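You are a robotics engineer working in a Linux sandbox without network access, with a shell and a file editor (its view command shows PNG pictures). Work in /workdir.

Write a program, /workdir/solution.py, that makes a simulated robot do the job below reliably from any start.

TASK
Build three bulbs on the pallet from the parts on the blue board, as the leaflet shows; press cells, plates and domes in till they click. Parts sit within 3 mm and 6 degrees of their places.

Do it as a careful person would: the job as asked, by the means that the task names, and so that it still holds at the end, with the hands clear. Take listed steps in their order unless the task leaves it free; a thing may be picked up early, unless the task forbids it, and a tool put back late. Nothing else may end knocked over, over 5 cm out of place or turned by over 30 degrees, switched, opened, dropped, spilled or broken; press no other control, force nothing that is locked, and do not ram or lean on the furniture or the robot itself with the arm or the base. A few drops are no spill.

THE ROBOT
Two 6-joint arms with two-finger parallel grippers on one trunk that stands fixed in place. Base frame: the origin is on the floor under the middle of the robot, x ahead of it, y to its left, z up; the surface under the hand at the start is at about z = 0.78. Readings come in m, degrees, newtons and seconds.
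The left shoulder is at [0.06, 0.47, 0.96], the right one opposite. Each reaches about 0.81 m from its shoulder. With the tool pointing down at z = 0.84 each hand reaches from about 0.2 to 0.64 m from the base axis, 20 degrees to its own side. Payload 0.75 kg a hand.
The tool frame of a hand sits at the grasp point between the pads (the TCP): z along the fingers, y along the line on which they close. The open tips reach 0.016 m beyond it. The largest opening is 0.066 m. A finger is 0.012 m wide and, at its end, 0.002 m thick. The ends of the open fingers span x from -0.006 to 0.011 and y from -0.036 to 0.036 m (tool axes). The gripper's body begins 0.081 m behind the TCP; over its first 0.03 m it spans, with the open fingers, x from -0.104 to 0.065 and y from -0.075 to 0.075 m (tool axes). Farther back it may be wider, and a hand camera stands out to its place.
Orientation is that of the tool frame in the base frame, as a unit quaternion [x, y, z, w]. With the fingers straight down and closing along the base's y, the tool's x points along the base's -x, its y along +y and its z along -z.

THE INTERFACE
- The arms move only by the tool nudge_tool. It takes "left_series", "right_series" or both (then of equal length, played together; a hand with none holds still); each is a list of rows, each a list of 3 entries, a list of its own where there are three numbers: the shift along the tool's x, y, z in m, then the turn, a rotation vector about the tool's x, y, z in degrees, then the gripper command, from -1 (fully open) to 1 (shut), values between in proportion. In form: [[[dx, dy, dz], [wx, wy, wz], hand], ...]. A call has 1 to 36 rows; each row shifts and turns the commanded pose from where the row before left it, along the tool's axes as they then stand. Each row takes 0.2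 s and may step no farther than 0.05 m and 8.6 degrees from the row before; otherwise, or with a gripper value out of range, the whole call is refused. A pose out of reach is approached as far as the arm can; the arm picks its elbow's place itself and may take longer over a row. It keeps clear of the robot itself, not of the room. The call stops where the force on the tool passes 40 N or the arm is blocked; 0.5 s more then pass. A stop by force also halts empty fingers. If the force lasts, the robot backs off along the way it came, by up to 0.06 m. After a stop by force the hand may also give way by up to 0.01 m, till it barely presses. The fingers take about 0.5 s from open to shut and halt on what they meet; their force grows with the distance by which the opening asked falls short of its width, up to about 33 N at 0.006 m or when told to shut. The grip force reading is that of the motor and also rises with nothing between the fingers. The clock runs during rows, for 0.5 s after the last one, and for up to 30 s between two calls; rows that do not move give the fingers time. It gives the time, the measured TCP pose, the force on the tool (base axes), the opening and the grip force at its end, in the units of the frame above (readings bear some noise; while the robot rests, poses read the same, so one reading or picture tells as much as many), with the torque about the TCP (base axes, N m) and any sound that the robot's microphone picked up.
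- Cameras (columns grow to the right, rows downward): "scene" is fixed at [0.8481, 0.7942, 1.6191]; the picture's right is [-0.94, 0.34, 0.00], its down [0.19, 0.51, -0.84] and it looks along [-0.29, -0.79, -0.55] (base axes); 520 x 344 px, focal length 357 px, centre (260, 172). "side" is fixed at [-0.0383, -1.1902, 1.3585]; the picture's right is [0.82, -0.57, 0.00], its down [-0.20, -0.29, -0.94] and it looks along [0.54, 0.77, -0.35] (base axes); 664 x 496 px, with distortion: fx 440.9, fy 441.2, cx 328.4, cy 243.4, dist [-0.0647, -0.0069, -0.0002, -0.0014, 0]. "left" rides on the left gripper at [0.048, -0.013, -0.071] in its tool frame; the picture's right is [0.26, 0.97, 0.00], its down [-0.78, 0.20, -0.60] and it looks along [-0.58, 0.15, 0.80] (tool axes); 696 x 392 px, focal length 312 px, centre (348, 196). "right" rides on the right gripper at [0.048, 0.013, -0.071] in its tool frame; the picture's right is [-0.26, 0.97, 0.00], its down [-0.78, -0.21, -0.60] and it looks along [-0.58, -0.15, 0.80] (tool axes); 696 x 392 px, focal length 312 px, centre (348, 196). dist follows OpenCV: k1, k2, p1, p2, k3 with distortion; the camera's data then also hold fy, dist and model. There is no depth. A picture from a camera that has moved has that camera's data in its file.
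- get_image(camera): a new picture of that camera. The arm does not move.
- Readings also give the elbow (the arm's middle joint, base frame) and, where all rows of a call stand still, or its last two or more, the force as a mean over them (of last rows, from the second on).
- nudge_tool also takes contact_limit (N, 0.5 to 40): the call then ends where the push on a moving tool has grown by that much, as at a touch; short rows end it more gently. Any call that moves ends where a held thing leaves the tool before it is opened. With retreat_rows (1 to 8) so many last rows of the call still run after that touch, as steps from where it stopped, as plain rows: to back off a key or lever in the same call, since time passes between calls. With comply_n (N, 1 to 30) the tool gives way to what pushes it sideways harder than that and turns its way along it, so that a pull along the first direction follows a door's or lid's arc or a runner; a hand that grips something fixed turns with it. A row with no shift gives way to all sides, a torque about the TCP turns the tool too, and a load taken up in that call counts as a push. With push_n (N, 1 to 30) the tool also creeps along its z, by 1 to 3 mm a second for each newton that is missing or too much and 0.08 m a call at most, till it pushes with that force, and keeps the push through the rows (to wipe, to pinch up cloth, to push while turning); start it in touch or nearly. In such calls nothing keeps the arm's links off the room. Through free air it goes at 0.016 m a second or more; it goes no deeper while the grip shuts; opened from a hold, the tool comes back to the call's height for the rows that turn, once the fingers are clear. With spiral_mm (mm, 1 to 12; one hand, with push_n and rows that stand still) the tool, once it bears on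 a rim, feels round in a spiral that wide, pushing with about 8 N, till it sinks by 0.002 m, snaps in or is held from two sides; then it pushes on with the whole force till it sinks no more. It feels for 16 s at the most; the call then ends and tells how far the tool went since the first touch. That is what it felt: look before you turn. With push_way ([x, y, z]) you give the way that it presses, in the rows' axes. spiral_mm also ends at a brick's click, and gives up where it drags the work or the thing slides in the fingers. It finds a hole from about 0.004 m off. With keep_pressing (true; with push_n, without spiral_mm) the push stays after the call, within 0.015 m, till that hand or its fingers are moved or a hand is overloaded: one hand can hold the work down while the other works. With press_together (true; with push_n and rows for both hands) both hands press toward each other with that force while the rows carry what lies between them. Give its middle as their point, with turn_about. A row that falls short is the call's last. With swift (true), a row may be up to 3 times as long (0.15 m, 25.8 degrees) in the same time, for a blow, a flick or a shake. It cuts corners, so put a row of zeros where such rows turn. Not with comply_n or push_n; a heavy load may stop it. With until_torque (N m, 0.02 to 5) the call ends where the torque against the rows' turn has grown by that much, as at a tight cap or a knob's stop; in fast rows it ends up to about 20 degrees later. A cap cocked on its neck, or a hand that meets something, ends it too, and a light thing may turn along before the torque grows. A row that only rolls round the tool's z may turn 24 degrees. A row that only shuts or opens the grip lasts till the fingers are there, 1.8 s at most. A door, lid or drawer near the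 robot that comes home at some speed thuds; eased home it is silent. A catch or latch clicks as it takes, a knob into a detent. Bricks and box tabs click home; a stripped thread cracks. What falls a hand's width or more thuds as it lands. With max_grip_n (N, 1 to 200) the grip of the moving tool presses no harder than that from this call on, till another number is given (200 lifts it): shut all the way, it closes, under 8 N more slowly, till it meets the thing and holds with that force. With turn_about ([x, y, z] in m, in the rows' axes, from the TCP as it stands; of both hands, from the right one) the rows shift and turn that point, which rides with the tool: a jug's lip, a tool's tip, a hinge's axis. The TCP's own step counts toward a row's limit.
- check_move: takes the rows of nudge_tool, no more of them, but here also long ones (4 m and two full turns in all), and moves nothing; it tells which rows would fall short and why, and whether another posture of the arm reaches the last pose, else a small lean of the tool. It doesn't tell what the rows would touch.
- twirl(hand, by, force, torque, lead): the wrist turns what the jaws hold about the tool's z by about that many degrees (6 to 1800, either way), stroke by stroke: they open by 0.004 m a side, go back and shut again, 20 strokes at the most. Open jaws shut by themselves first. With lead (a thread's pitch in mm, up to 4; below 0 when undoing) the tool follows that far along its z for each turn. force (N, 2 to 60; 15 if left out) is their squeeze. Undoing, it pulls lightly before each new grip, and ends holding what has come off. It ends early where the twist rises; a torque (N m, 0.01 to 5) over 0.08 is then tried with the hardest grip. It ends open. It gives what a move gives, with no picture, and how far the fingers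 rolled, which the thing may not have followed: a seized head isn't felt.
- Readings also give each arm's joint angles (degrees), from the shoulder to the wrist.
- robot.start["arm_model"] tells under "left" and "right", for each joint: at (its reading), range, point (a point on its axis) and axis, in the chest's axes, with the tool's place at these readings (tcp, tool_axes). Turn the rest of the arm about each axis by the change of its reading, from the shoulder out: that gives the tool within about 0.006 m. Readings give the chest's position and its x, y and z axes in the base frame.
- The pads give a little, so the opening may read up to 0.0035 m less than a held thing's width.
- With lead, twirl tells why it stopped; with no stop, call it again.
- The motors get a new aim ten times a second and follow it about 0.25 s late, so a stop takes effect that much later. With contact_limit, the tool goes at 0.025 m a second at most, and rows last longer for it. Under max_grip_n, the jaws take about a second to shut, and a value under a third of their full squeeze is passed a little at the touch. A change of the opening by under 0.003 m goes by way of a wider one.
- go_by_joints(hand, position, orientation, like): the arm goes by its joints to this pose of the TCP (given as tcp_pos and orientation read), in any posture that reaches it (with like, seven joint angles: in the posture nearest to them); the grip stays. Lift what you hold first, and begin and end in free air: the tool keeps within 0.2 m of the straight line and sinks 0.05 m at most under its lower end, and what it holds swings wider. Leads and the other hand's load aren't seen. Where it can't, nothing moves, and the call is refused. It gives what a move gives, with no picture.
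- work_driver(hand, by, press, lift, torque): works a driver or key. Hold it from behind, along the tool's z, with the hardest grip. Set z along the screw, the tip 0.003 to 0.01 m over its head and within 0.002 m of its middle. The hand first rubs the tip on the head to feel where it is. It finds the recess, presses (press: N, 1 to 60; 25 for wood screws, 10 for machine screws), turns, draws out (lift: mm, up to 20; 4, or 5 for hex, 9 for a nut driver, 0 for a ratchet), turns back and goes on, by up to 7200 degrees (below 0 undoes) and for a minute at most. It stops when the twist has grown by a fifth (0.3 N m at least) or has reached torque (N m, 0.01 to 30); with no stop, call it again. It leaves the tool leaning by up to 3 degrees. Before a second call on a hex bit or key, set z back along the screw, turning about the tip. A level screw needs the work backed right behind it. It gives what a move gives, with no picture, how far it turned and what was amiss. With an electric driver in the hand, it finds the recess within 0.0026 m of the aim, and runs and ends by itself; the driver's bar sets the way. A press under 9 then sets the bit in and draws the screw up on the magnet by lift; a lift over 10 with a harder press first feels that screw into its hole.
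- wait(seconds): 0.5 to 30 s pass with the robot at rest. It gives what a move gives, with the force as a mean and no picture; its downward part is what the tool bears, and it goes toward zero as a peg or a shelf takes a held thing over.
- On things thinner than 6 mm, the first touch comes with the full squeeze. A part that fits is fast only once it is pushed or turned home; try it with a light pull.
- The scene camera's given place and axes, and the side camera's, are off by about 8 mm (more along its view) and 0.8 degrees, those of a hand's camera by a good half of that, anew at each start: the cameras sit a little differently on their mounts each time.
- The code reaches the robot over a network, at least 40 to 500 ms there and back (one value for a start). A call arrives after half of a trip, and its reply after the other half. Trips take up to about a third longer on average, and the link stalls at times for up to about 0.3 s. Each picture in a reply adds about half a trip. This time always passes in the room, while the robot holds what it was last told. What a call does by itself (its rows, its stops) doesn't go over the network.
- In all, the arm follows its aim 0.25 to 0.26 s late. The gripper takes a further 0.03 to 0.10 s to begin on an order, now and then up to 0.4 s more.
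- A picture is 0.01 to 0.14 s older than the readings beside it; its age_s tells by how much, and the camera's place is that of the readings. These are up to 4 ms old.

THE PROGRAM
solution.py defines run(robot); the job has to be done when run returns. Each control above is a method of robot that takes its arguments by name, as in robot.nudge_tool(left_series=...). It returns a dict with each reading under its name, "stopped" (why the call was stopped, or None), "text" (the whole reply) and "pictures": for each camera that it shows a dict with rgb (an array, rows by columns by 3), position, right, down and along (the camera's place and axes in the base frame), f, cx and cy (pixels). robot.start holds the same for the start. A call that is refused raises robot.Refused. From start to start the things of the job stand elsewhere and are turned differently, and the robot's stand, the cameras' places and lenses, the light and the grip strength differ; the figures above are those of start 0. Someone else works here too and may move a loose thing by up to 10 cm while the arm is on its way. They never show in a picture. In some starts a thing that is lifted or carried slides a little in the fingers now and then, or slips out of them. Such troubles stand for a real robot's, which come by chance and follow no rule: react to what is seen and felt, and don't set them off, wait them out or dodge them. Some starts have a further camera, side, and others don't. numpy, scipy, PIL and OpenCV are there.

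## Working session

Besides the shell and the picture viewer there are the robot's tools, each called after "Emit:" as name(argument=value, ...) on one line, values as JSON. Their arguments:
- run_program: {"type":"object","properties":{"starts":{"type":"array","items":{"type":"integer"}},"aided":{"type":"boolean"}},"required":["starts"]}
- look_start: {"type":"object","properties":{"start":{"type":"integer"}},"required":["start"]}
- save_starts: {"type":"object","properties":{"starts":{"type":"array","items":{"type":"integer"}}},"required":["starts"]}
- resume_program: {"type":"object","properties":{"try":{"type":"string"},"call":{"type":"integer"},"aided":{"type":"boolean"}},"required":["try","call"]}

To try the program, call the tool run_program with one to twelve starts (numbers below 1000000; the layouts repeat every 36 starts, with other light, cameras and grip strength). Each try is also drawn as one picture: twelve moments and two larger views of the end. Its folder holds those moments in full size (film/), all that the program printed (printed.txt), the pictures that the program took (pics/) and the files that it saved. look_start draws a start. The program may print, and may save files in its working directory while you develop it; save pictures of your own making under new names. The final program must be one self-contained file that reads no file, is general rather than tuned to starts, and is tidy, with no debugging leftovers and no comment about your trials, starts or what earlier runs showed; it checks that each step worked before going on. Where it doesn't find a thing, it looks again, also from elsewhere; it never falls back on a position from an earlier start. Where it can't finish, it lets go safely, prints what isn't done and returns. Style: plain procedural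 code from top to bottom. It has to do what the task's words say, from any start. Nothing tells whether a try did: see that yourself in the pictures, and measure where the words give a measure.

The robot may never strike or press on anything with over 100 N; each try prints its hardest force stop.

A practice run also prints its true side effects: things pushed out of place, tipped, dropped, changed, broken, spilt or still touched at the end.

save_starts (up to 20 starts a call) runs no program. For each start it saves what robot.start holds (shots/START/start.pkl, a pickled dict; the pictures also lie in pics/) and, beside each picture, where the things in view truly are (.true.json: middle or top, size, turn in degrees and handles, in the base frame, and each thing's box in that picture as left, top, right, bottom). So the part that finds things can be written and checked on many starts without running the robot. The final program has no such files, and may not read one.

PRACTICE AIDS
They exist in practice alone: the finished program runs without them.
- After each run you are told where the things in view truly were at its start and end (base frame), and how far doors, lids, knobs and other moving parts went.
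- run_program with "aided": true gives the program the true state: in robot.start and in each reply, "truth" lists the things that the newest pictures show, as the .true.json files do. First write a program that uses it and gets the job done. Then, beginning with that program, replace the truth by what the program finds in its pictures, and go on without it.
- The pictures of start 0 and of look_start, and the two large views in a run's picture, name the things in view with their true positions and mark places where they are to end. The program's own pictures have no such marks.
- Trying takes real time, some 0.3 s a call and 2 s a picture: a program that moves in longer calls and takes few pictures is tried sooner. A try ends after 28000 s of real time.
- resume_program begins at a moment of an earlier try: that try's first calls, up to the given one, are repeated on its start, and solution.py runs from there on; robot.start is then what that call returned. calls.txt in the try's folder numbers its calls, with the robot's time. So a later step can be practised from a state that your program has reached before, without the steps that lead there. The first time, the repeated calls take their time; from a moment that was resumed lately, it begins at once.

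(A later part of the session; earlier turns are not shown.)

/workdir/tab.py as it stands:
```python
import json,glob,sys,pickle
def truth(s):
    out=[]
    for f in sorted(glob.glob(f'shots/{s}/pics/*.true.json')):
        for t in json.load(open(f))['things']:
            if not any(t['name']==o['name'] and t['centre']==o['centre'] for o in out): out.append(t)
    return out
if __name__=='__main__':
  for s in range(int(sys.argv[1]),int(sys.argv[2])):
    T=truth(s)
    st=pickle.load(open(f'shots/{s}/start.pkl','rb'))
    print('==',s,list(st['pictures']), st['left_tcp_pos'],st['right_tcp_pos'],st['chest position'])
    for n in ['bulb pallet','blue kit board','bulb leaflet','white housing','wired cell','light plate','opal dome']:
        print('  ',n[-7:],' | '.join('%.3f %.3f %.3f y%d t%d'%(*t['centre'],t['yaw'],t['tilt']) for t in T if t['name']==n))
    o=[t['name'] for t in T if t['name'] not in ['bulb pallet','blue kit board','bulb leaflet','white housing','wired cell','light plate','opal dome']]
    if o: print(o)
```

Emit:
run_program(starts=[0], aided=true)

```text
start 0: the program ran to its end; ended at 44 s after 48 calls; force stops 0; side effects: none; picture: runs/004_start0/film.png
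truly, at the start (base frame, m): white housing middle [0.437, 0.06, 0.824], turned -90.0 degrees; white housing middle [0.55, 0.288, 0.816], turned -24.0 degrees; white housing middle [0.281, 0.158, 0.824], turned -33.0 degrees; wired cell middle [0.337, 0.035, 0.825], turned -16.0 degrees; light plate middle [0.273, -0.126, 0.795], turned 72.0 degrees; opal dome middle [0.437, -0.36, 0.815], turned -90.0 degrees; wired cell middle [0.285, 0.066, 0.825], turned -5.0 degrees; light plate middle [0.296, -0.277, 0.804], turned 16.0 degrees; opal dome middle [0.457, -0.531, 0.809], turned -35.0 degrees; wired cell middle [0.347, -0.08, 0.825], turned 59.0 degrees; light plate middle [0.305, -0.375, 0.804], turned 50.0 degrees; opal dome middle [0.293, -0.568, 0.8], turned 93.0 degrees; bulb pallet middle [0.433, -0.15, 0.816], turned -90.0 degrees; blue kit board middle [0.375, -0.15, 0.796], turned -90.0 degrees; bulb leaflet middle [0.612, -0.159, 0.913], turned -91.0 degrees
truly, at the end (base frame, m): white housing middle [0.437, 0.06, 0.824], turned -90.0 degrees; white housing middle [0.55, 0.288, 0.816], turned -24.0 degrees; white housing middle [0.281, 0.158, 0.824], turned -33.0 degrees; wired cell middle [0.337, 0.035, 0.825], turned -16.0 degrees; light plate middle [0.273, -0.126, 0.795], turned 72.0 degrees; opal dome middle [0.437, -0.36, 0.815], turned -90.0 degrees; wired cell middle [0.285, 0.066, 0.825], turned -5.0 degrees; light plate middle [0.296, -0.277, 0.804], turned 16.0 degrees; opal dome middle [0.457, -0.531, 0.809], turned -35.0 degrees; wired cell middle [0.347, -0.08, 0.825], turned 59.0 degrees; light plate middle [0.305, -0.375, 0.804], turned 50.0 degrees; opal dome middle [0.293, -0.568, 0.8], turned 93.0 degrees; battery lead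 middle [0.375, -0.756, 0.79], turned to -0.0 degrees (shut 0.0, open 110.0); battery lead middle [0.369, -0.762, 0.789], turned to 0.0 degrees (shut 0.0, open 110.0); battery middle [0.288, -0.78, 0.793], turned -4.0 degrees; driver board middle [0.362, -0.782, 0.786], turned to -0.0 degrees (shut 0.0, open 170.0)
truly, parts that move: green press button slides from 0 (shut) to 5 (open) mm: -0 at the start, -0 to -0 on the way, -0 at the end; driver board turns from 0 (shut) to 170 (open) degrees: -0 at the start, -0 to -0 on the way, -0 at the end; driver board turns from 0 (shut) to 170 (open) degrees: -0 at the start, -0 to -0 on the way, -0 at the end; battery lead turns from 0 (shut) to 110 (open) degrees: -0 at the start, -0 to -0 on the way, -0 at the end; battery lead turns from 0 (shut) to 110 (open) degrees: 0 at the start, 0 to 0 on the way, 0 at the end; driver board turns from 0 (shut) to 170 (open) degrees: -0 at the start, -0 to -0 on the way, -0 at the end
 10.0 [0.2619 0.1248 1.0682] [ 1.26  0.8  -0.11] [-1.0, 0.9, -3.3] 0.066 None []
dz-2 10.8 [0.262  0.1248 1.0699] [ 1.26  0.8  -0.11] [-0.7, 2.5, -2.7] 0.066 None []
dz-2 11.6 [0.262  0.1249 1.0718] [ 1.15  0.8  -0.11] [-0.3, 2.1, -2.5] 0.066 None []
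dy2 12.3 [0.2618 0.1252 1.072 ] [ 1.26  0.8  -0.11] [0.2, 0.9, -0.7] 0.066 None []
dy2 13.1 [0.262  0.125  1.0721] [ 1.15  0.8  -0.11] [1.2, -3.5, 1.2] 0.066 None []
dy2 13.9 [0.2615 0.1262 1.0721] [ 1.15  0.8  -0.23] [1.8, -4.8, 1.4] 0.066 None []
dy2 14.7 [0.2614 0.1286 1.072 ] [ 1.15  0.8  -0.23] [2.1, -4.9, 1.7] 0.066 None []
dy2 15.4 [0.2612 0.1299 1.0721] [ 1.15  0.8  -0.23] [2.2, -4.4, 1.3] 0.066 None []
dy2 16.3 [0.2612 0.1327 1.072 ] [ 1.15  0.8  -0.23] [1.7, -4.7, 2.0] 0.066 None []
left hand would fall short: row 1 (row 1: the arm is stretched; short by 0.292 m and 0.0 degrees; no clear posture reaches the last pose from here)
want [0.3, 0.158, 0.9]
got 18.1 [0.301  0.1577 0.9106] [-0.57 -0.34  0.11] [0.2, -1.8, 1.6] 0.066 None []
taken
dict_keys(['stopped', 'text', 'taken', 'truth', 'pictures'])
want [0.33, 0.158, 0.9]
got 19.7 [0.3296 0.1612 0.8949] [ 0.35 29.8   0.  ] [-3.7, 2.6, 0.5] 0.066 None []
want [0.33, 0.06, 0.9]
got 21.2 [0.3283 0.0648 0.8922] [ 0.57  1.72 -0.11] [-0.4, 2.0, -1.3] 0.066 None []
want [0.36, 0.15, 0.92]
got 22.6 [0.3604 0.1412 0.9213] [-0.11 -0.34  0.11] [3.2, -3.7, -0.6] 0.066 None []
want [0.43, 0.17, 0.85]
got 25.8 [0.4292 0.1727 0.8564] [-19.73 -20.37 -88.29] [-3.4, 1.6, 1.1] 0.066 None []
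want [0.4, 0.17, 0.95]
got 27.9 [0.4035 0.1726 0.9486] [  0.    -0.24 -45.18] [-3.3, 3.0, -0.8] 0.066 None []
want [0.3, 0.3, 1.05]
got 29.8 [0.2999 0.2894 1.0505] [ 0.11 -0.34 -0.69] [3.2, -1.5, 1.2] 0.066 None []
want [0.35, -0.15, 1.03]
got 31.8 [ 0.3508 -0.1513  1.0313] [  0.12 -44.67  -0.47] [0.2, 2.0, 1.7] 0.066 None []
want [0.42, -0.24, 0.88]
got 33.9 [ 0.4189 -0.2398  0.8796] [-0.46 -0.34  0.  ] [-2.1, -2.1, 0.8] 0.066 None []
want [0.45, -0.24, 0.9]
got 35.4 [ 0.4504 -0.2373  0.9021] [ 0.12 30.02  0.46] [-8.0, -3.8, 3.0] 0.066 None []
want [0.3, -0.28, 0.84]
got 37.3 [ 0.3027 -0.2804  0.8377] [0.34 0.69 0.  ] [3.1, 1.7, -1.3] 0.066 None []
want [0.36, -0.45, 0.88]
got 39.4 [ 0.3523 -0.4486  0.8757] [ 0.34  0.34 -0.11] [-2.1, 0.4, -0.9] 0.066 None []
want [0.29, -0.5, 0.85]
got 42.4 [ 0.2982 -0.5002  0.8577] [-18.19 -20.49 -88.64] [1.0, -1.5, 2.0] 0.066 None []
want [0.29, -0.56, 0.85]
got 43.8 [ 0.282  -0.5573  0.8467] [ -0.76   0.51 -90.  ] [-1.9, 1.5, -0.5] 0.066 None []
```

View /workdir/runs/004_start0/film.png

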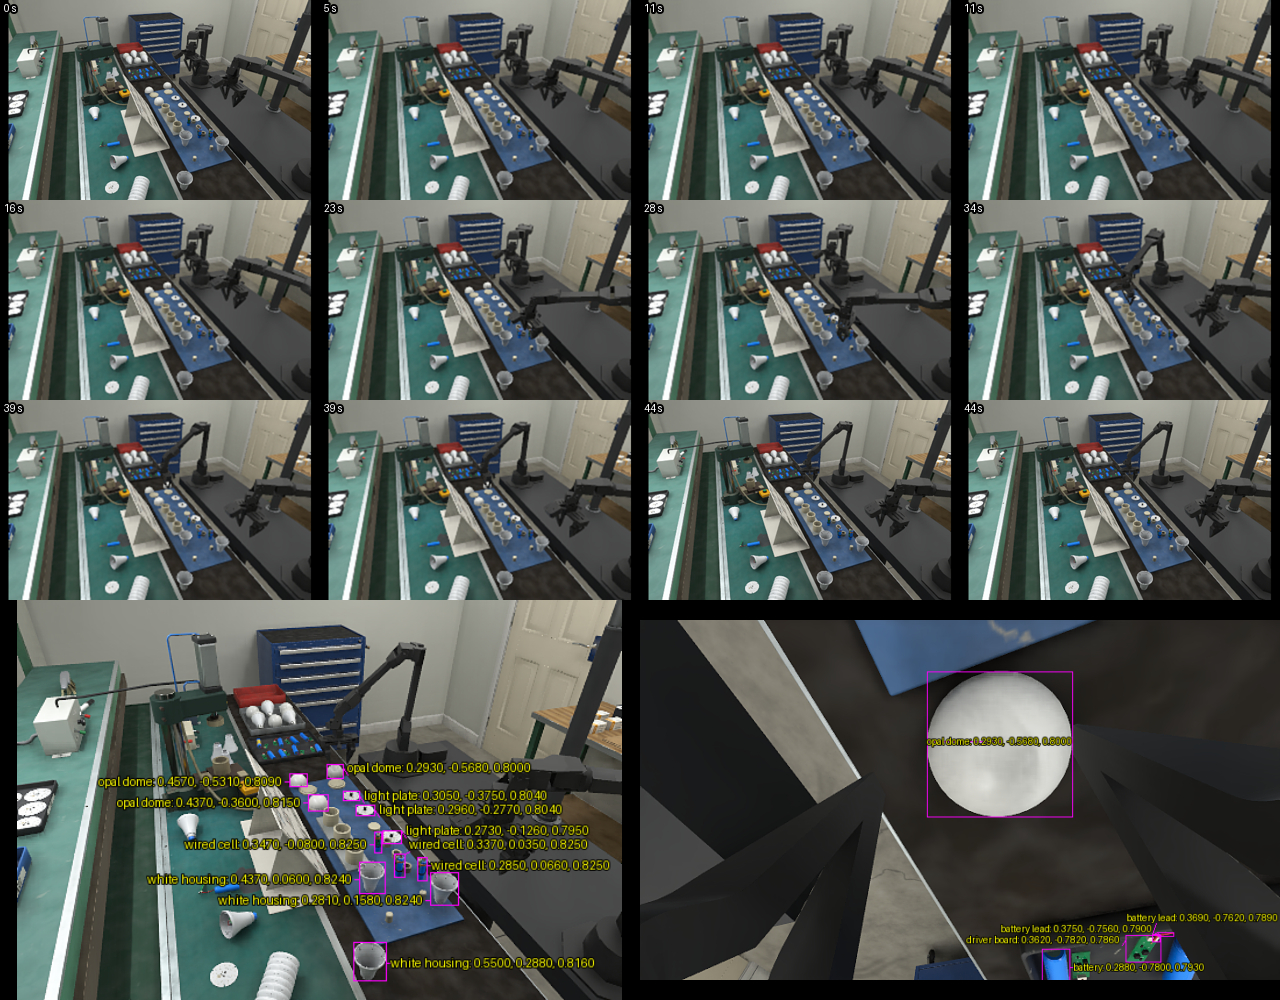

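```bash
cd /workdir; cat > mont.py <<'E'
import cv2,sys,numpy as np
def mont(files,out,cols=2,s=1.0,rot=False):
    ims=[]
    for f in files:
        a=cv2.imread(f)
        if rot: a=cv2.rotate(a,cv2.ROTATE_180)
        a=cv2.resize(a,None,fx=s,fy=s,interpolation=cv2.INTER_CUBIC if s>1 else cv2.INTER_AREA)
        cv2.putText(a,f.split('/')[-1][:-4],(3,14),0,0.5,(0,255,255),1); ims.append(a)
    H=max(a.shape[0] for a in ims);W=max(a.shape[1] for a in ims)
    rows=(len(ims)+cols-1)//cols
    M=np.zeros((rows*H,cols*W,3),np.uint8)
    for i,a in enumerate(ims): M[i//cols*H:i//cols*H+a.shape[0],i%cols*W:i%cols*W+a.shape[1]]=a
    cv2.imwrite(out,M)
if __name__=='__main__':
    mont(sys.argv[4:],sys.argv[1],int(sys.argv[2]),float(sys.argv[3]))
E
P=runs/004_start0/pics; python3 mont.py v/a.png 2 1.1 $P/027_left.png $P/029_left.png $P/031_left.png $P/035_left.png;  python3 mont.py v/b.png 2 1.1 $P/04[0357]_right.png $P/05[13]_right.png
```

```text
(no output)
```

View /workdir/v/a.png

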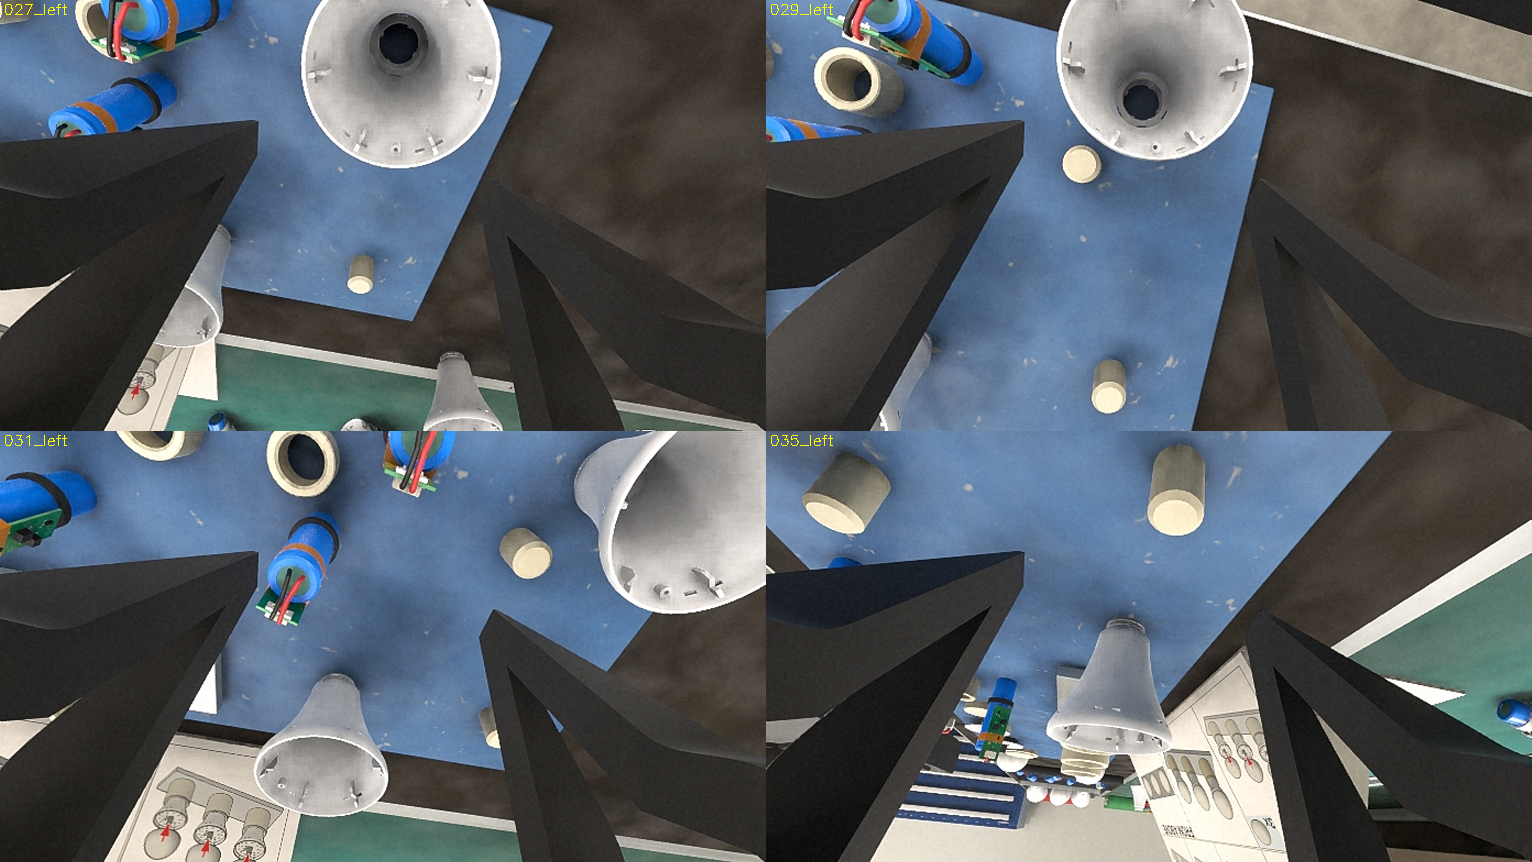

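View /workdir/v/b.png

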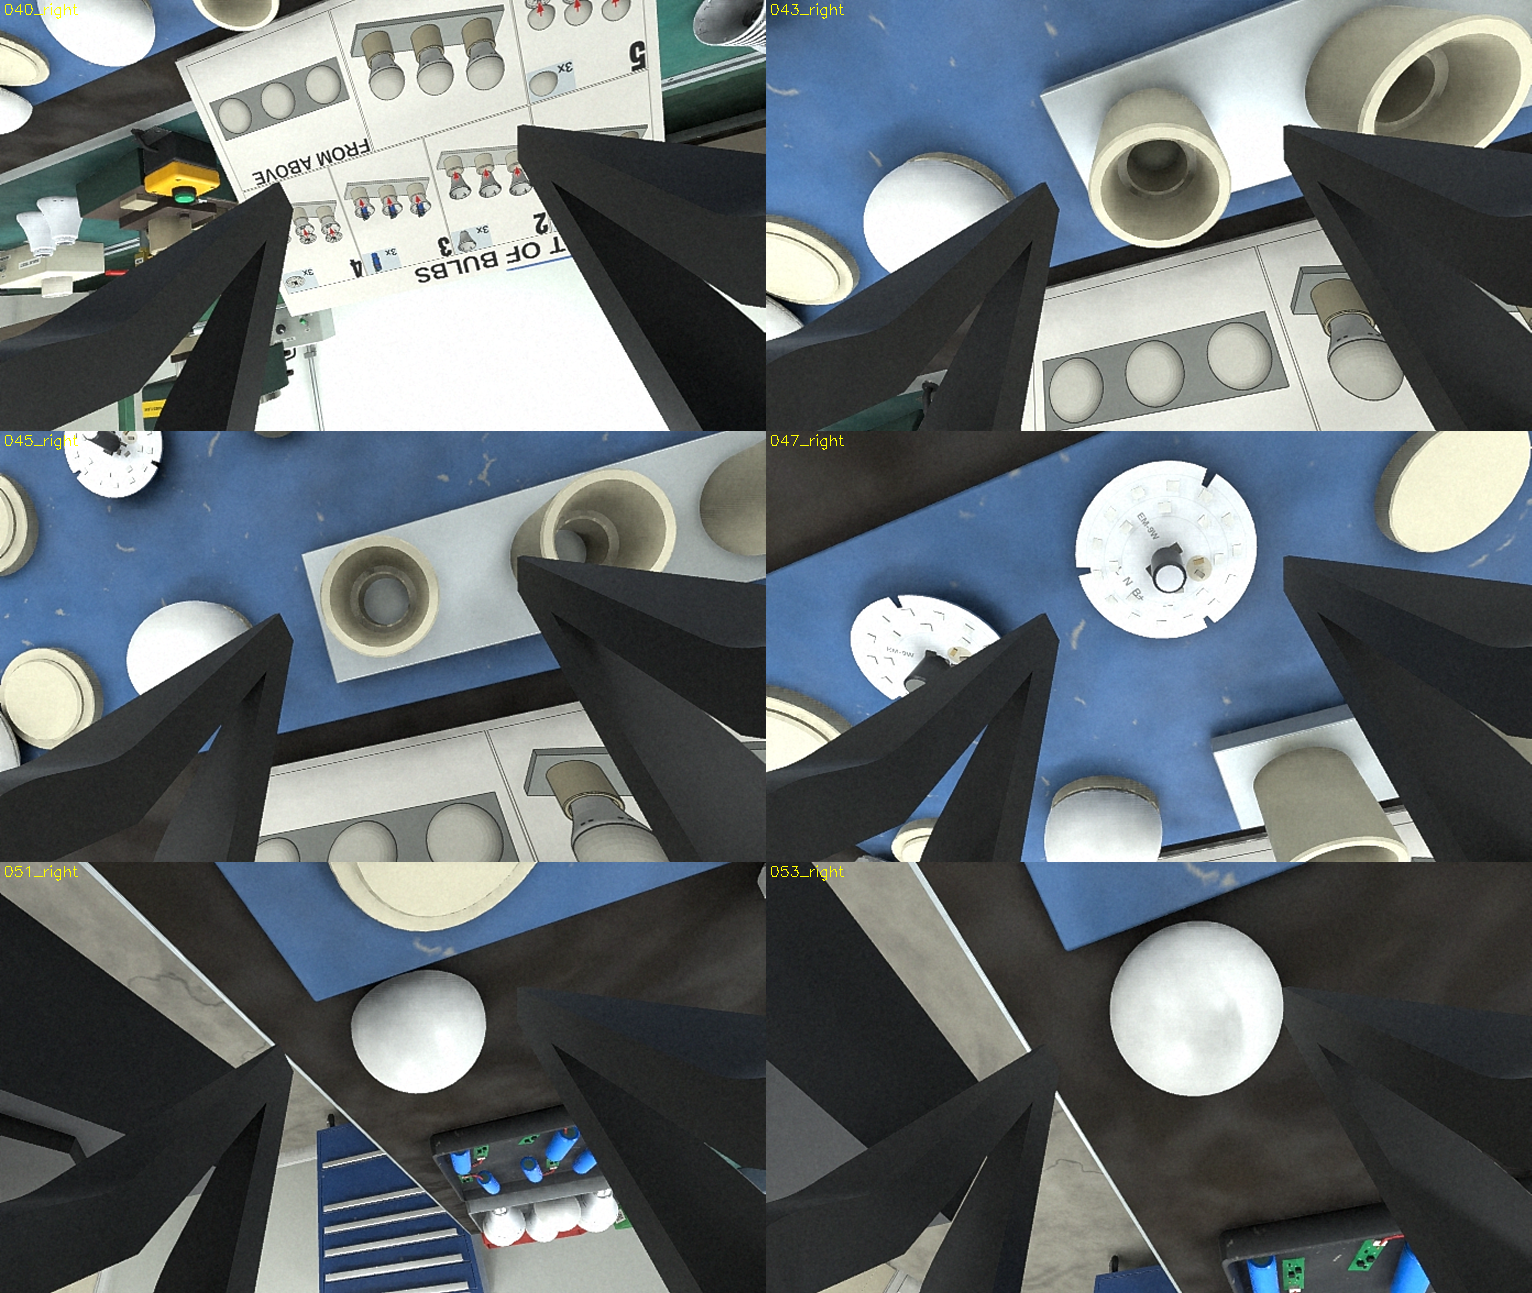

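```bash
cd /workdir
cat > dev.py <<'E'
import numpy as np, pickle
from scipy.spatial.transform import Rotation as Rot
np.set_printoptions(precision=4,suppress=True,linewidth=160)
def pose(r,h): return np.array(r[h+'_tcp_pos']), Rot.from_quat(r[h+'_orientation']).as_matrix()
def rv(v): return Rot.from_rotvec(v,degrees=True).as_matrix()
def down(yaw=0,tilt=0,side=0):
    return rv([0,0,yaw])@rv([0,-tilt,0])@rv([side,0,0])@np.diag([-1,1,-1.])
class Dev:
    def __init__(s,robot):
        s.robot=robot; s.r=robot.start; s.log=[]; s.cmd={h:pose(s.r,h) for h in('left','right')}; s.g={'left':-1,'right':-1}
        s.log.append(('start',None,robot.start))
    def nudge(s,h,rows,**k):
        r=s.robot.nudge_tool(**{h+'_series':rows},**k); s.r=r
        p,R=s.cmd[h]
        for d,w,g in rows: p=p+R@np.array(d); R=R@rv(w)
        s.cmd[h]=(p,R); s.g[h]=rows[-1][2]
        s.log.append(('nudge',(h,rows,k,s.cmd[h]),r)); return r
    def go(s,h,p,R,g=None,still=0,step=0.03,**k):
        g=s.g[h] if g is None else g
        p0,R0=s.cmd[h]
        w=Rot.from_matrix(R0.T@R).as_rotvec(degrees=True); d=np.array(p)-p0
        n=int(max(np.linalg.norm(d)/step,np.linalg.norm(w)/8,0))+1
        rows=[];Rc=R0
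        for i in range(n):
            rows.append([list(Rc.T@d/n),list(w/n),g]); Rc=Rc@rv(w/n)
        rows+=[[[0,0,0],[0,0,0],g]]*still
        return s.nudge(h,rows,**k)
    def pic(s,c):
        r=s.robot.get_image(camera=c); s.log.append(('pic',c,r)); return r
    def save(s): pickle.dump(s.log,open('log.pkl','wb'))
E
cat > solution.py <<'E'
import sys; sys.path.insert(0,'/workdir')
from dev import *
def run(robot):
    D=Dev(robot)
    b=[t for t in robot.start['truth'] if t['name']=='blue kit board'][0]['centre']
    rng=np.random.default_rng(int(abs(robot.start['left_tcp_pos'][0])*1e4))
    for h,sg in(('left',1),('right',-1)):
        o='right' if h=='left' else 'left'
        D.go(o,[0.25,-sg*0.35,1.08],down())
        D.go(h,[0.31,b[1]+0.3 if sg>0 else b[1]-0.1,0.98],down(0,-20))
        for g in(-1,0,1,-1):
            D.go(h,*D.cmd[h],g=g,still=4); D.pic(h)
        n=0
        while n<(12 if sg>0 else 18):
            p=np.array([b[0]+rng.uniform(-0.12,0.05),b[1]+rng.uniform(-0.35,0.35),rng.uniform(0.90,1.0)])
            az=np.degrees(np.arctan2(p[1]-sg*0.47,p[0]-0.06))
            R=down(az*rng.uniform(0,1)+rng.uniform(-20,20),rng.uniform(-30,15),rng.uniform(-10,10))
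            w=p-0.2*R[:,2]-np.array([0.06,sg*0.47,0.96])
            if not 0.3<np.linalg.norm(w)<0.58 or p[1]*sg<-0.12: continue
            n+=1
            r=D.go(h,p,R,still=2); D.pic(h)
        D.go(h,[0.25,sg*0.35,1.08],down())
    D.save()
E
```

```text
(no output)
```

Emit:
run_program(starts=[0,3,8,17], aided=true)

```text
start 0: the program ran to its end; ended at 93 s after 82 calls; force stops 0; side effects: none; picture: runs/005_start0/film.png
truly, at the start (base frame, m): white housing middle [0.437, 0.06, 0.824], turned -90.0 degrees; white housing middle [0.55, 0.288, 0.816], turned -24.0 degrees; white housing middle [0.281, 0.158, 0.824], turned -33.0 degrees; wired cell middle [0.337, 0.035, 0.825], turned -16.0 degrees; light plate middle [0.273, -0.126, 0.795], turned 72.0 degrees; opal dome middle [0.437, -0.36, 0.815], turned -90.0 degrees; wired cell middle [0.285, 0.066, 0.825], turned -5.0 degrees; light plate middle [0.296, -0.277, 0.804], turned 16.0 degrees; opal dome middle [0.457, -0.531, 0.809], turned -35.0 degrees; wired cell middle [0.347, -0.08, 0.825], turned 59.0 degrees; light plate middle [0.305, -0.375, 0.804], turned 50.0 degrees; opal dome middle [0.293, -0.568, 0.8], turned 93.0 degrees; bulb pallet middle [0.433, -0.15, 0.816], turned -90.0 degrees; blue kit board middle [0.375, -0.15, 0.796], turned -90.0 degrees; bulb leaflet middle [0.612, -0.159, 0.913], turned -91.0 degrees
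truly, at the end (base frame, m): white housing middle [0.437, 0.06, 0.824], turned -90.0 degrees; white housing middle [0.55, 0.288, 0.816], turned -24.0 degrees; white housing middle [0.281, 0.158, 0.824], turned -33.0 degrees; wired cell middle [0.337, 0.035, 0.825], turned -16.0 degrees; light plate middle [0.273, -0.126, 0.795], turned 72.0 degrees; opal dome middle [0.437, -0.36, 0.815], turned -90.0 degrees; wired cell middle [0.285, 0.066, 0.825], turned -5.0 degrees; light plate middle [0.296, -0.277, 0.804], turned 16.0 degrees; opal dome middle [0.457, -0.531, 0.809], turned -35.0 degrees; wired cell middle [0.347, -0.08, 0.825], turned 59.0 degrees; light plate middle [0.305, -0.375, 0.804], turned 50.0 degrees; opal dome middle [0.293, -0.568, 0.8], turned 93.0 degrees; blue kit board middle [0.375, -0.15, 0.796], turned -90.0 degrees; bulb pallet middle [0.433, -0.15, 0.816], turned -90.0 degrees
truly, parts that move: green press button slides from 0 (shut) to 5 (open) mm: -0 at the start, -0 to -0 on the way, -0 at the end

start 3: the program ran to its end; ended at 126 s after 82 calls; force stops 0; side effects: none; picture: runs/005_start3/film.png
truly, at the start (base frame, m): white housing middle [0.437, 0.16, 0.824], turned -90.0 degrees; white housing middle [0.486, 0.254, 0.824], turned -104.0 degrees; white housing middle [0.366, 0.325, 0.824], turned -90.0 degrees; wired cell middle [0.335, -0.002, 0.825], turned -170.0 degrees; light plate middle [0.264, 0.028, 0.795], turned -30.0 degrees; opal dome middle [0.437, -0.26, 0.815], turned -90.0 degrees; wired cell middle [0.273, 0.142, 0.825], turned 64.0 degrees; light plate middle [0.305, -0.18, 0.804], turned -20.0 degrees; opal dome middle [0.497, -0.422, 0.805], turned -171.0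 degrees; wired cell middle [0.525, -0.204, 0.813], turned -153.0 degrees; light plate middle [0.264, -0.28, 0.799], turned -87.0 degrees; opal dome middle [0.323, -0.445, 0.806], turned 142.0 degrees; blue kit board middle [0.375, -0.05, 0.796], turned -90.0 degrees; bulb pallet middle [0.433, -0.05, 0.816], turned -90.0 degrees; bulb leaflet middle [0.625, -0.05, 0.913], turned -90.0 degrees; green press button middle [0.646, -0.391, 0.857], slid to -0.0 (shut 0.0, open 0.005)
truly, at the end (base frame, m): white housing middle [0.437, 0.16, 0.824], turned -90.0 degrees; white housing middle [0.486, 0.254, 0.824], turned -104.0 degrees; white housing middle [0.366, 0.325, 0.824], turned -90.0 degrees; wired cell middle [0.335, -0.002, 0.825], turned -170.0 degrees; light plate middle [0.264, 0.028, 0.795], turned -30.0 degrees; opal dome middle [0.437, -0.26, 0.815], turned -90.0 degrees; wired cell middle [0.273, 0.142, 0.825], turned 64.0 degrees; light plate middle [0.305, -0.18, 0.804], turned -20.0 degrees; opal dome middle [0.497, -0.422, 0.805], turned -171.0 degrees; wired cell middle [0.525, -0.204, 0.813], turned -153.0 degrees; light plate middle [0.264, -0.28, 0.799], turned -87.0 degrees; opal dome middle [0.323, -0.445, 0.806], turned 142.0 degrees; blue kit board middle [0.375, -0.05, 0.796], turned -90.0 degrees; battery middle [0.288, -0.68, 0.793], turned -4.0 degrees; bulb pallet middle [0.433, -0.05, 0.816], turned -90.0 degrees
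truly, parts that move: green press button slides from 0 (shut) to 5 (open) mm: -0 at the start, -0 to -0 on the way, -0 at the end; driver board turns from 0 (shut) to 170 (open) degrees: -0 at the start, -0 to -0 on the way, -0 at the end; driver board turns from 0 (shut) to 170 (open) degrees: -0 at the start, -0 to -0 on the way, -0 at the end; battery lead turns from 0 (shut) to 110 (open) degrees: -0 at the start, -0 to -0 on the way, -0 at the end; battery lead turns from 0 (shut) to 110 (open) degrees: 0 at the start, 0 to 0 on the way, 0 at the end; battery lead turns from 0 (shut) to 110 (open) degrees: 0 at the start, 0 to 0 on the way, 0 at the end; battery lead turns from 0 (shut) to 110 (open) degrees: -0 at the start, -0 to -0 on the way, -0 at the end

start 8: the program ran to its end; ended at 118 s after 82 calls; force stops 0; side effects: none; picture: runs/005_start8/film.png
truly, at the start (base frame, m): white housing middle [0.537, 0.16, 0.824], turned -90.0 degrees; white housing middle [0.566, 0.325, 0.824], turned 109.0 degrees; white housing middle [0.384, 0.235, 0.824], turned -130.0 degrees; wired cell middle [0.442, 0.123, 0.825], turned 101.0 degrees; light plate middle [0.358, -0.025, 0.795], turned 2.0 degrees; opal dome middle [0.537, -0.26, 0.815], turned -90.0 degrees; wired cell middle [0.459, 0.019, 0.825], turned -60.0 degrees; light plate middle [0.475, -0.404, 0.799], turned -40.0 degrees; opal dome middle [0.451, -0.302, 0.812], turned 14.0 degrees; wired cell middle [0.341, 0.062, 0.817], turned -124.0 degrees; light plate middle [0.63, -0.384, 0.787], turned -22.0 degrees; opal dome middle [0.357, -0.421, 0.805], turned 89.0 degrees; blue kit board middle [0.475, -0.05, 0.796], turned -90.0 degrees; bulb pallet middle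 [0.533, -0.05, 0.816], turned -90.0 degrees
truly, at the end (base frame, m): white housing middle [0.537, 0.16, 0.824], turned -90.0 degrees; white housing middle [0.566, 0.325, 0.824], turned 109.0 degrees; white housing middle [0.384, 0.235, 0.824], turned -130.0 degrees; wired cell middle [0.442, 0.123, 0.825], turned 101.0 degrees; light plate middle [0.358, -0.025, 0.795], turned 2.0 degrees; opal dome middle [0.537, -0.26, 0.815], turned -90.0 degrees; wired cell middle [0.459, 0.019, 0.825], turned -60.0 degrees; light plate middle [0.475, -0.404, 0.799], turned -40.0 degrees; opal dome middle [0.451, -0.302, 0.812], turned 14.0 degrees; wired cell middle [0.341, 0.062, 0.817], turned -124.0 degrees; light plate middle [0.63, -0.384, 0.787], turned -22.0 degrees; opal dome middle [0.357, -0.421, 0.805], turned 89.0 degrees
truly, parts that move: green press button slides from 0 (shut) to 5 (open) mm: -0 at the start, -0 to -0 on the way, -0 at the end; battery lead turns from 0 (shut) to 110 (open) degrees: -0 at the start, -0 to -0 on the way, -0 at the end

start 17: the program ran to its end; ended at 114 s after 82 calls; force stops 0; side effects: none; picture: runs/005_start17/film.png
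truly, at the start (base frame, m): white housing middle [0.516, 0.185, 0.824], turned -141.0 degrees; white housing middle [0.528, 0.325, 0.816], turned -79.0 degrees; white housing middle [0.39, 0.217, 0.824], turned -102.0 degrees; wired cell middle [0.411, 0.295, 0.817], turned -122.0 degrees; light plate middle [0.355, -0.135, 0.804], turned -90.0 degrees; opal dome middle [0.539, -0.381, 0.808], turned 18.0 degrees; wired cell middle [0.295, 0.047, 0.817], turned 98.0 degrees; light plate middle [0.355, -0.23, 0.804], turned -20.0 degrees; opal dome middle [0.503, -0.512, 0.804], turned -112.0 degrees; wired cell middle [0.473, -0.27, 0.825], turned -100.0 degrees; light plate middle [0.318, -0.342, 0.8], turned 94.0 degrees; opal dome middle [0.328, -0.472, 0.808], turned -120.0 degrees; blue kit board middle [0.425, -0.1, 0.796], turned -90.0 degrees; bulb pallet middle [0.483, -0.1, 0.816], turned -90.0 degrees; bulb leaflet middle [0.675, -0.1, 0.913], turned -90.0 degrees
truly, at the end (base frame, m): white housing middle [0.516, 0.185, 0.824], turned -141.0 degrees; white housing middle [0.528, 0.325, 0.816], turned -79.0 degrees; white housing middle [0.39, 0.217, 0.824], turned -102.0 degrees; wired cell middle [0.411, 0.295, 0.817], turned -122.0 degrees; light plate middle [0.355, -0.135, 0.804], turned -90.0 degrees; opal dome middle [0.539, -0.381, 0.808], turned 18.0 degrees; wired cell middle [0.295, 0.047, 0.817], turned 98.0 degrees; light plate middle [0.355, -0.23, 0.804], turned -20.0 degrees; opal dome middle [0.503, -0.512, 0.804], turned -112.0 degrees; wired cell middle [0.473, -0.27, 0.825], turned -100.0 degrees; light plate middle [0.318, -0.342, 0.8], turned 94.0 degrees; opal dome middle [0.328, -0.472, 0.808], turned -120.0 degrees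; blue kit board middle [0.425, -0.1, 0.796], turned -90.0 degrees; bulb pallet middle [0.483, -0.1, 0.816], turned -90.0 degrees
truly, parts that move: battery lead turns from 0 (shut) to 110 (open) degrees: -0 at the start, -0 to -0 on the way, -0 at the end; green press button slides from 0 (shut) to 5 (open) mm: -0 at the start, -0 to -0 on the way, -0 at the end
```

```bash
ls /workdir/runs; ls -la --time-style=full-iso /workdir/runs/*/log.pkl /workdir/runs/*/solution.py
```

```text
002_start1
004_start0
005_start0
005_start17
005_start3
005_start8
-rw-r--r-- 1 agent agent     2582 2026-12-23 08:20:00.196247216 +0000 /workdir/runs/004_start0/solution.py
-rw-r--r-- 1 agent agent 34601177 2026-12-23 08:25:44.478097488 +0000 /workdir/runs/005_start0/log.pkl
-rw-r--r-- 1 agent agent     1099 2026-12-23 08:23:29.014884578 +0000 /workdir/runs/005_start0/solution.py
-rw-r--r-- 1 agent agent 34597185 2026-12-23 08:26:01.570096720 +0000 /workdir/runs/005_start17/log.pkl
-rw-r--r-- 1 agent agent     1099 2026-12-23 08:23:33.327230293 +0000 /workdir/runs/005_start17/solution.py
-rw-r--r-- 1 agent agent 34610234 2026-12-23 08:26:11.034096295 +0000 /workdir/runs/005_start3/log.pkl
-rw-r--r-- 1 agent agent     1099 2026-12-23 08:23:31.479273504 +0000 /workdir/runs/005_start3/solution.py
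-rw-r--r-- 1 agent agent 34598794 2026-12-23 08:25:58.790096845 +0000 /workdir/runs/005_start8/log.pkl
-rw-r--r-- 1 agent agent     1099 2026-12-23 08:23:30.515773333 +0000 /workdir/runs/005_start8/solution.py
```

```bash
cd /workdir; cat > geo.py <<'E'
import numpy as np, cv2, pickle
from dev import *
def load(run):
    log=pickle.load(open(f'/workdir/runs/{run}/log.pkl','rb')); out=[]; last=None; cmd={}
    for k,a,r in log:
        if k=='pic':
            out.append(dict(cam=a,pic=r['pictures'][a],r=last,truth=r.get('truth'),cmd=cmd.get(a)))
        else:
            last=r
            if k=='nudge': cmd[a[0]]=a[3]
    return log[0][2],out
def camera(pic):
    R=np.array([pic['right'],pic['down'],pic['along']]).T
    u,s,v=np.linalg.svd(R)
    return dict(p=np.array(pic['position']),R=u@v,f=pic['f'],c=np.array([pic['cx'],pic['cy']]))
def proj(cam,P):
    X=(P-cam['p'])@cam['R']
    return X[...,:2]/np.maximum(X[...,2:],1e-3)*cam['f']+cam['c']-0.5
def back(cam,uv,z):
    uv=np.asarray(uv,float)
    d=np.concatenate([(uv+0.5-cam['c'])/cam['f'],np.ones(uv.shape[:-1]+(1,))],-1)@cam['R'].T
    return cam['p']+d*((z-cam['p'][2])/d[...,2:])
def ortho(cam,rgb,x0,x1,y0,y1,z,res=0.001):
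    X,Y=np.meshgrid(np.arange(x1,x0,-res),np.arange(y1,y0,-res),indexing='ij')
    uv=proj(cam,np.stack([X,Y,np.full_like(X,z)],-1)).astype(np.float32)
    return cv2.remap(rgb,uv[...,0],uv[...,1],cv2.INTER_CUBIC)
def circ(c,r,n=60):
    a=np.arange(n)*2*np.pi/n
    return np.array(c)+r*np.stack([np.cos(a),np.sin(a),0*a],-1)
def tile(ims,cols,out):
    H=max(a.shape[0] for a in ims);W=max(a.shape[1] for a in ims)
    rows=(len(ims)+cols-1)//cols
    M=np.zeros((rows*H,cols*W,3),np.uint8)
    for i,a in enumerate(ims): M[i//cols*H:i//cols*H+a.shape[0],i%cols*W:i%cols*W+a.shape[1]]=a
    cv2.imwrite(out,M[...,::-1])
E
python3 - <<'E'
from geo import *
ims=[]
for run,b in(('005_start0',(0.375,-0.15)),('005_start17',(0.425,-0.1))):
  st,V=load(run)
  for i in (1,6,22,24,26,28)[:: 1 if run[-1]=='0' else 2]:
    v=V[i];cam=camera(v['pic']);im=v['pic']['rgb'].copy()
    B=np.array([*b,0])
    C=[circ(B+[0.058,y,0.844],0.026) for y in(-.09,0,.09)]+[circ(B+[x,y,0.812],0.008) for x,y in((.062,.21),(.062,.322),(-.055,.285))]+[circ(B+[-0.07,y,0.797],0.02) for y in(-.035,-.13,-.225)]
    C+=[np.linspace(B+[x,-.38,.788],B+[x,.38,.788],300) for x in(-.12,.12)]+[np.linspace(B+[-.12,y,.788],B+[.12,y,.788],100) for y in(-.38,.38)]
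    for c in C:
        for u in proj(cam,c):
            if abs(u).max()<2000: cv2.circle(im,tuple(int(x) for x in u.round()),1,(255,0,0),-1)
    ims.append(cv2.resize(im,None,fx=0.75,fy=0.75,interpolation=cv2.INTER_AREA))
tile(ims,3,'v/a.png')
E
```

```text
(no output)
```

View /workdir/v/a.png

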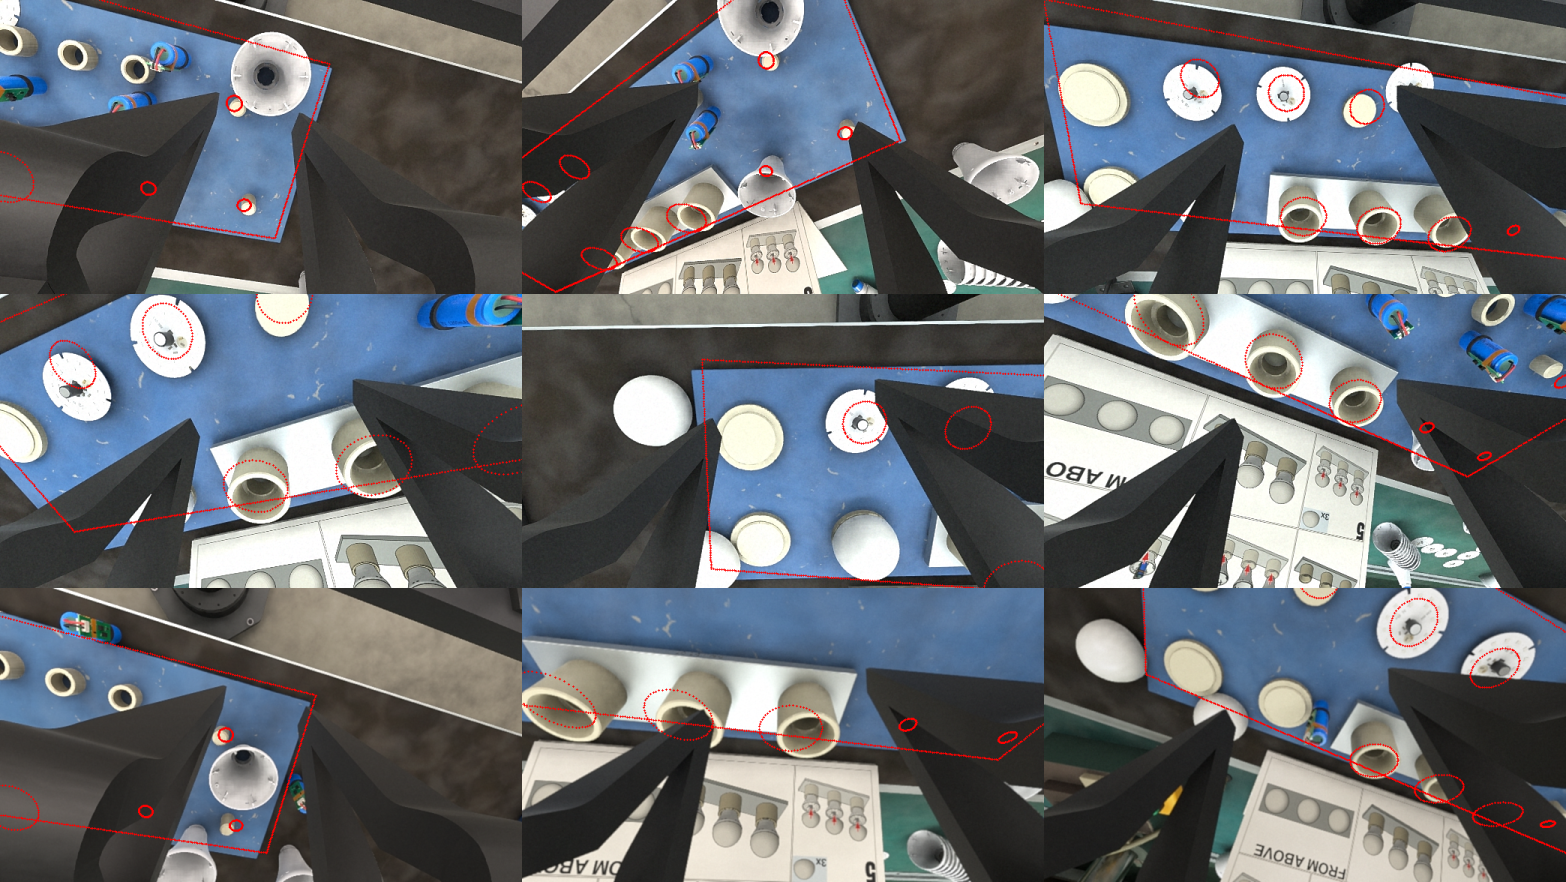

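```bash
cd /workdir; python3 - <<'E'
from geo import *
st,V=load('005_start0')
ims=[]
for i in (0,1,2):
  for j in (0,16):
    v=V[i+j];print(v['r'][v['cam']+'_opening'])
    im=(255*(v['pic']['rgb']/255.)**0.55).astype(np.uint8)
    ims.append(cv2.resize(im,None,fx=1.1,fy=1.1,interpolation=cv2.INTER_CUBIC))
tile(ims,2,'v/a.png')
import glob
for s in range(0,38,3):
    st=pickle.load(open(f'shots/{s}/start.pkl','rb'))
    o=[]
    for h in('left','right'):
        c=camera(st['pictures'][h]);p,R=pose(st,h)
        o+=[(c['p']-p)@R,c['f'],Rot.from_matrix(R.T@c['R']).as_rotvec(degrees=True).round(2)]
    print(s,*o,st['pictures']['scene']['f'],st['pictures']['scene']['position'],st['pictures']['left']['rgb'].shape, 'dist' in st['pictures']['left'])
E
```

```text
0.066
0.066
0.033
0.033
0.0
0.0
0 [ 0.0475 -0.0133 -0.0703] 312.2 [-31.13 -24.05  72.48] [ 0.0475  0.012  -0.0703] 312.2 [-25.69 -33.35 100.89] 357.4 [0.8481 0.7942 1.6191] (392, 696, 3) False
3 [ 0.0484 -0.0131 -0.0703] 312.2 [-31.23 -23.88  72.4 ] [ 0.0485  0.0125 -0.0702] 312.2 [-25.71 -33.29 100.85] 307.1 [ 0.913  -0.6895  1.9749] (392, 696, 3) False
6 [ 0.0478 -0.0131 -0.0702] 312.2 [-31.22 -23.85  72.38] [ 0.0477  0.0121 -0.0704] 312.2 [-25.74 -33.25 100.89] 362.4 [0.9394 0.4665 1.8803] (392, 696, 3) False
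9 [ 0.0484 -0.0131 -0.0704] 312.2 [-31.18 -23.94  72.45] [ 0.0483  0.0126 -0.0706] 312.2 [-25.76 -33.35 100.9 ] 472.6 [ 1.068  -1.2654  1.9833] (392, 696, 3) False
12 [ 0.0483 -0.0132 -0.0703] 312.2 [-31.08 -23.99  72.5 ] [ 0.0482  0.0119 -0.0706] 312.2 [-25.57 -33.38 100.93] 472.6 [1.0001 0.722  2.1722] (392, 696, 3) False
15 [ 0.0485 -0.0132 -0.0705] 312.2 [-31.03 -24.08  72.5 ] [ 0.0485  0.0122 -0.0699] 312.2 [-25.61 -33.47 100.88] 472.6 [1.1759 0.7385 1.9113] (392, 696, 3) False
18 [ 0.0482 -0.0133 -0.0704] 312.2 [-31.09 -24.05  72.37] [ 0.0484  0.0121 -0.0702] 312.2 [-25.69 -33.5  100.78] 279.3 [-0.0375  0.384   1.9217] (392, 696, 3) False
21 [ 0.0481 -0.0126 -0.0706] 312.2 [-31.13 -24.02  72.47] [ 0.0479  0.0131 -0.0705] 312.2 [-25.62 -33.33 100.86] 449.6 [ 1.2029 -0.3068  1.9559] (392, 696, 3) False
24 [ 0.0475 -0.0132 -0.07  ] 312.2 [-31.2  -23.83  72.55] [ 0.0475  0.0125 -0.0704] 312.2 [-25.58 -33.36 100.94] 472.6 [-0.3167 -1.4809  2.2726] (392, 696, 3) False
27 [ 0.0475 -0.013  -0.0706] 312.2 [-31.06 -23.99  72.43] [ 0.0476  0.0127 -0.0702] 312.2 [-25.67 -33.37 100.86] 344.2 [0.8617 0.436  2.0326] (392, 696, 3) False
30 [ 0.0487 -0.0123 -0.0702] 312.2 [-31.07 -23.97  72.4 ] [ 0.0486  0.0128 -0.0702] 312.2 [-25.68 -33.23 100.79] 472.6 [-0.8295  1.4349  2.2876] (392, 696, 3) False
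33 [ 0.0476 -0.0126 -0.0703] 312.2 [-31.13 -23.94  72.34] [ 0.048   0.0135 -0.0702] 312.2 [-25.64 -33.5  100.68] 393.9 [-0.0495  0.5967  2.091 ] (392, 696, 3) False
36 [ 0.0477 -0.0127 -0.0702] 312.2 [-31.02 -23.85  72.43] [ 0.0482  0.0129 -0.0702] 312.2 [-25.61 -33.25 100.75] 472.6 [ 1.031  -1.1193  2.1429] (392, 696, 3) False
```

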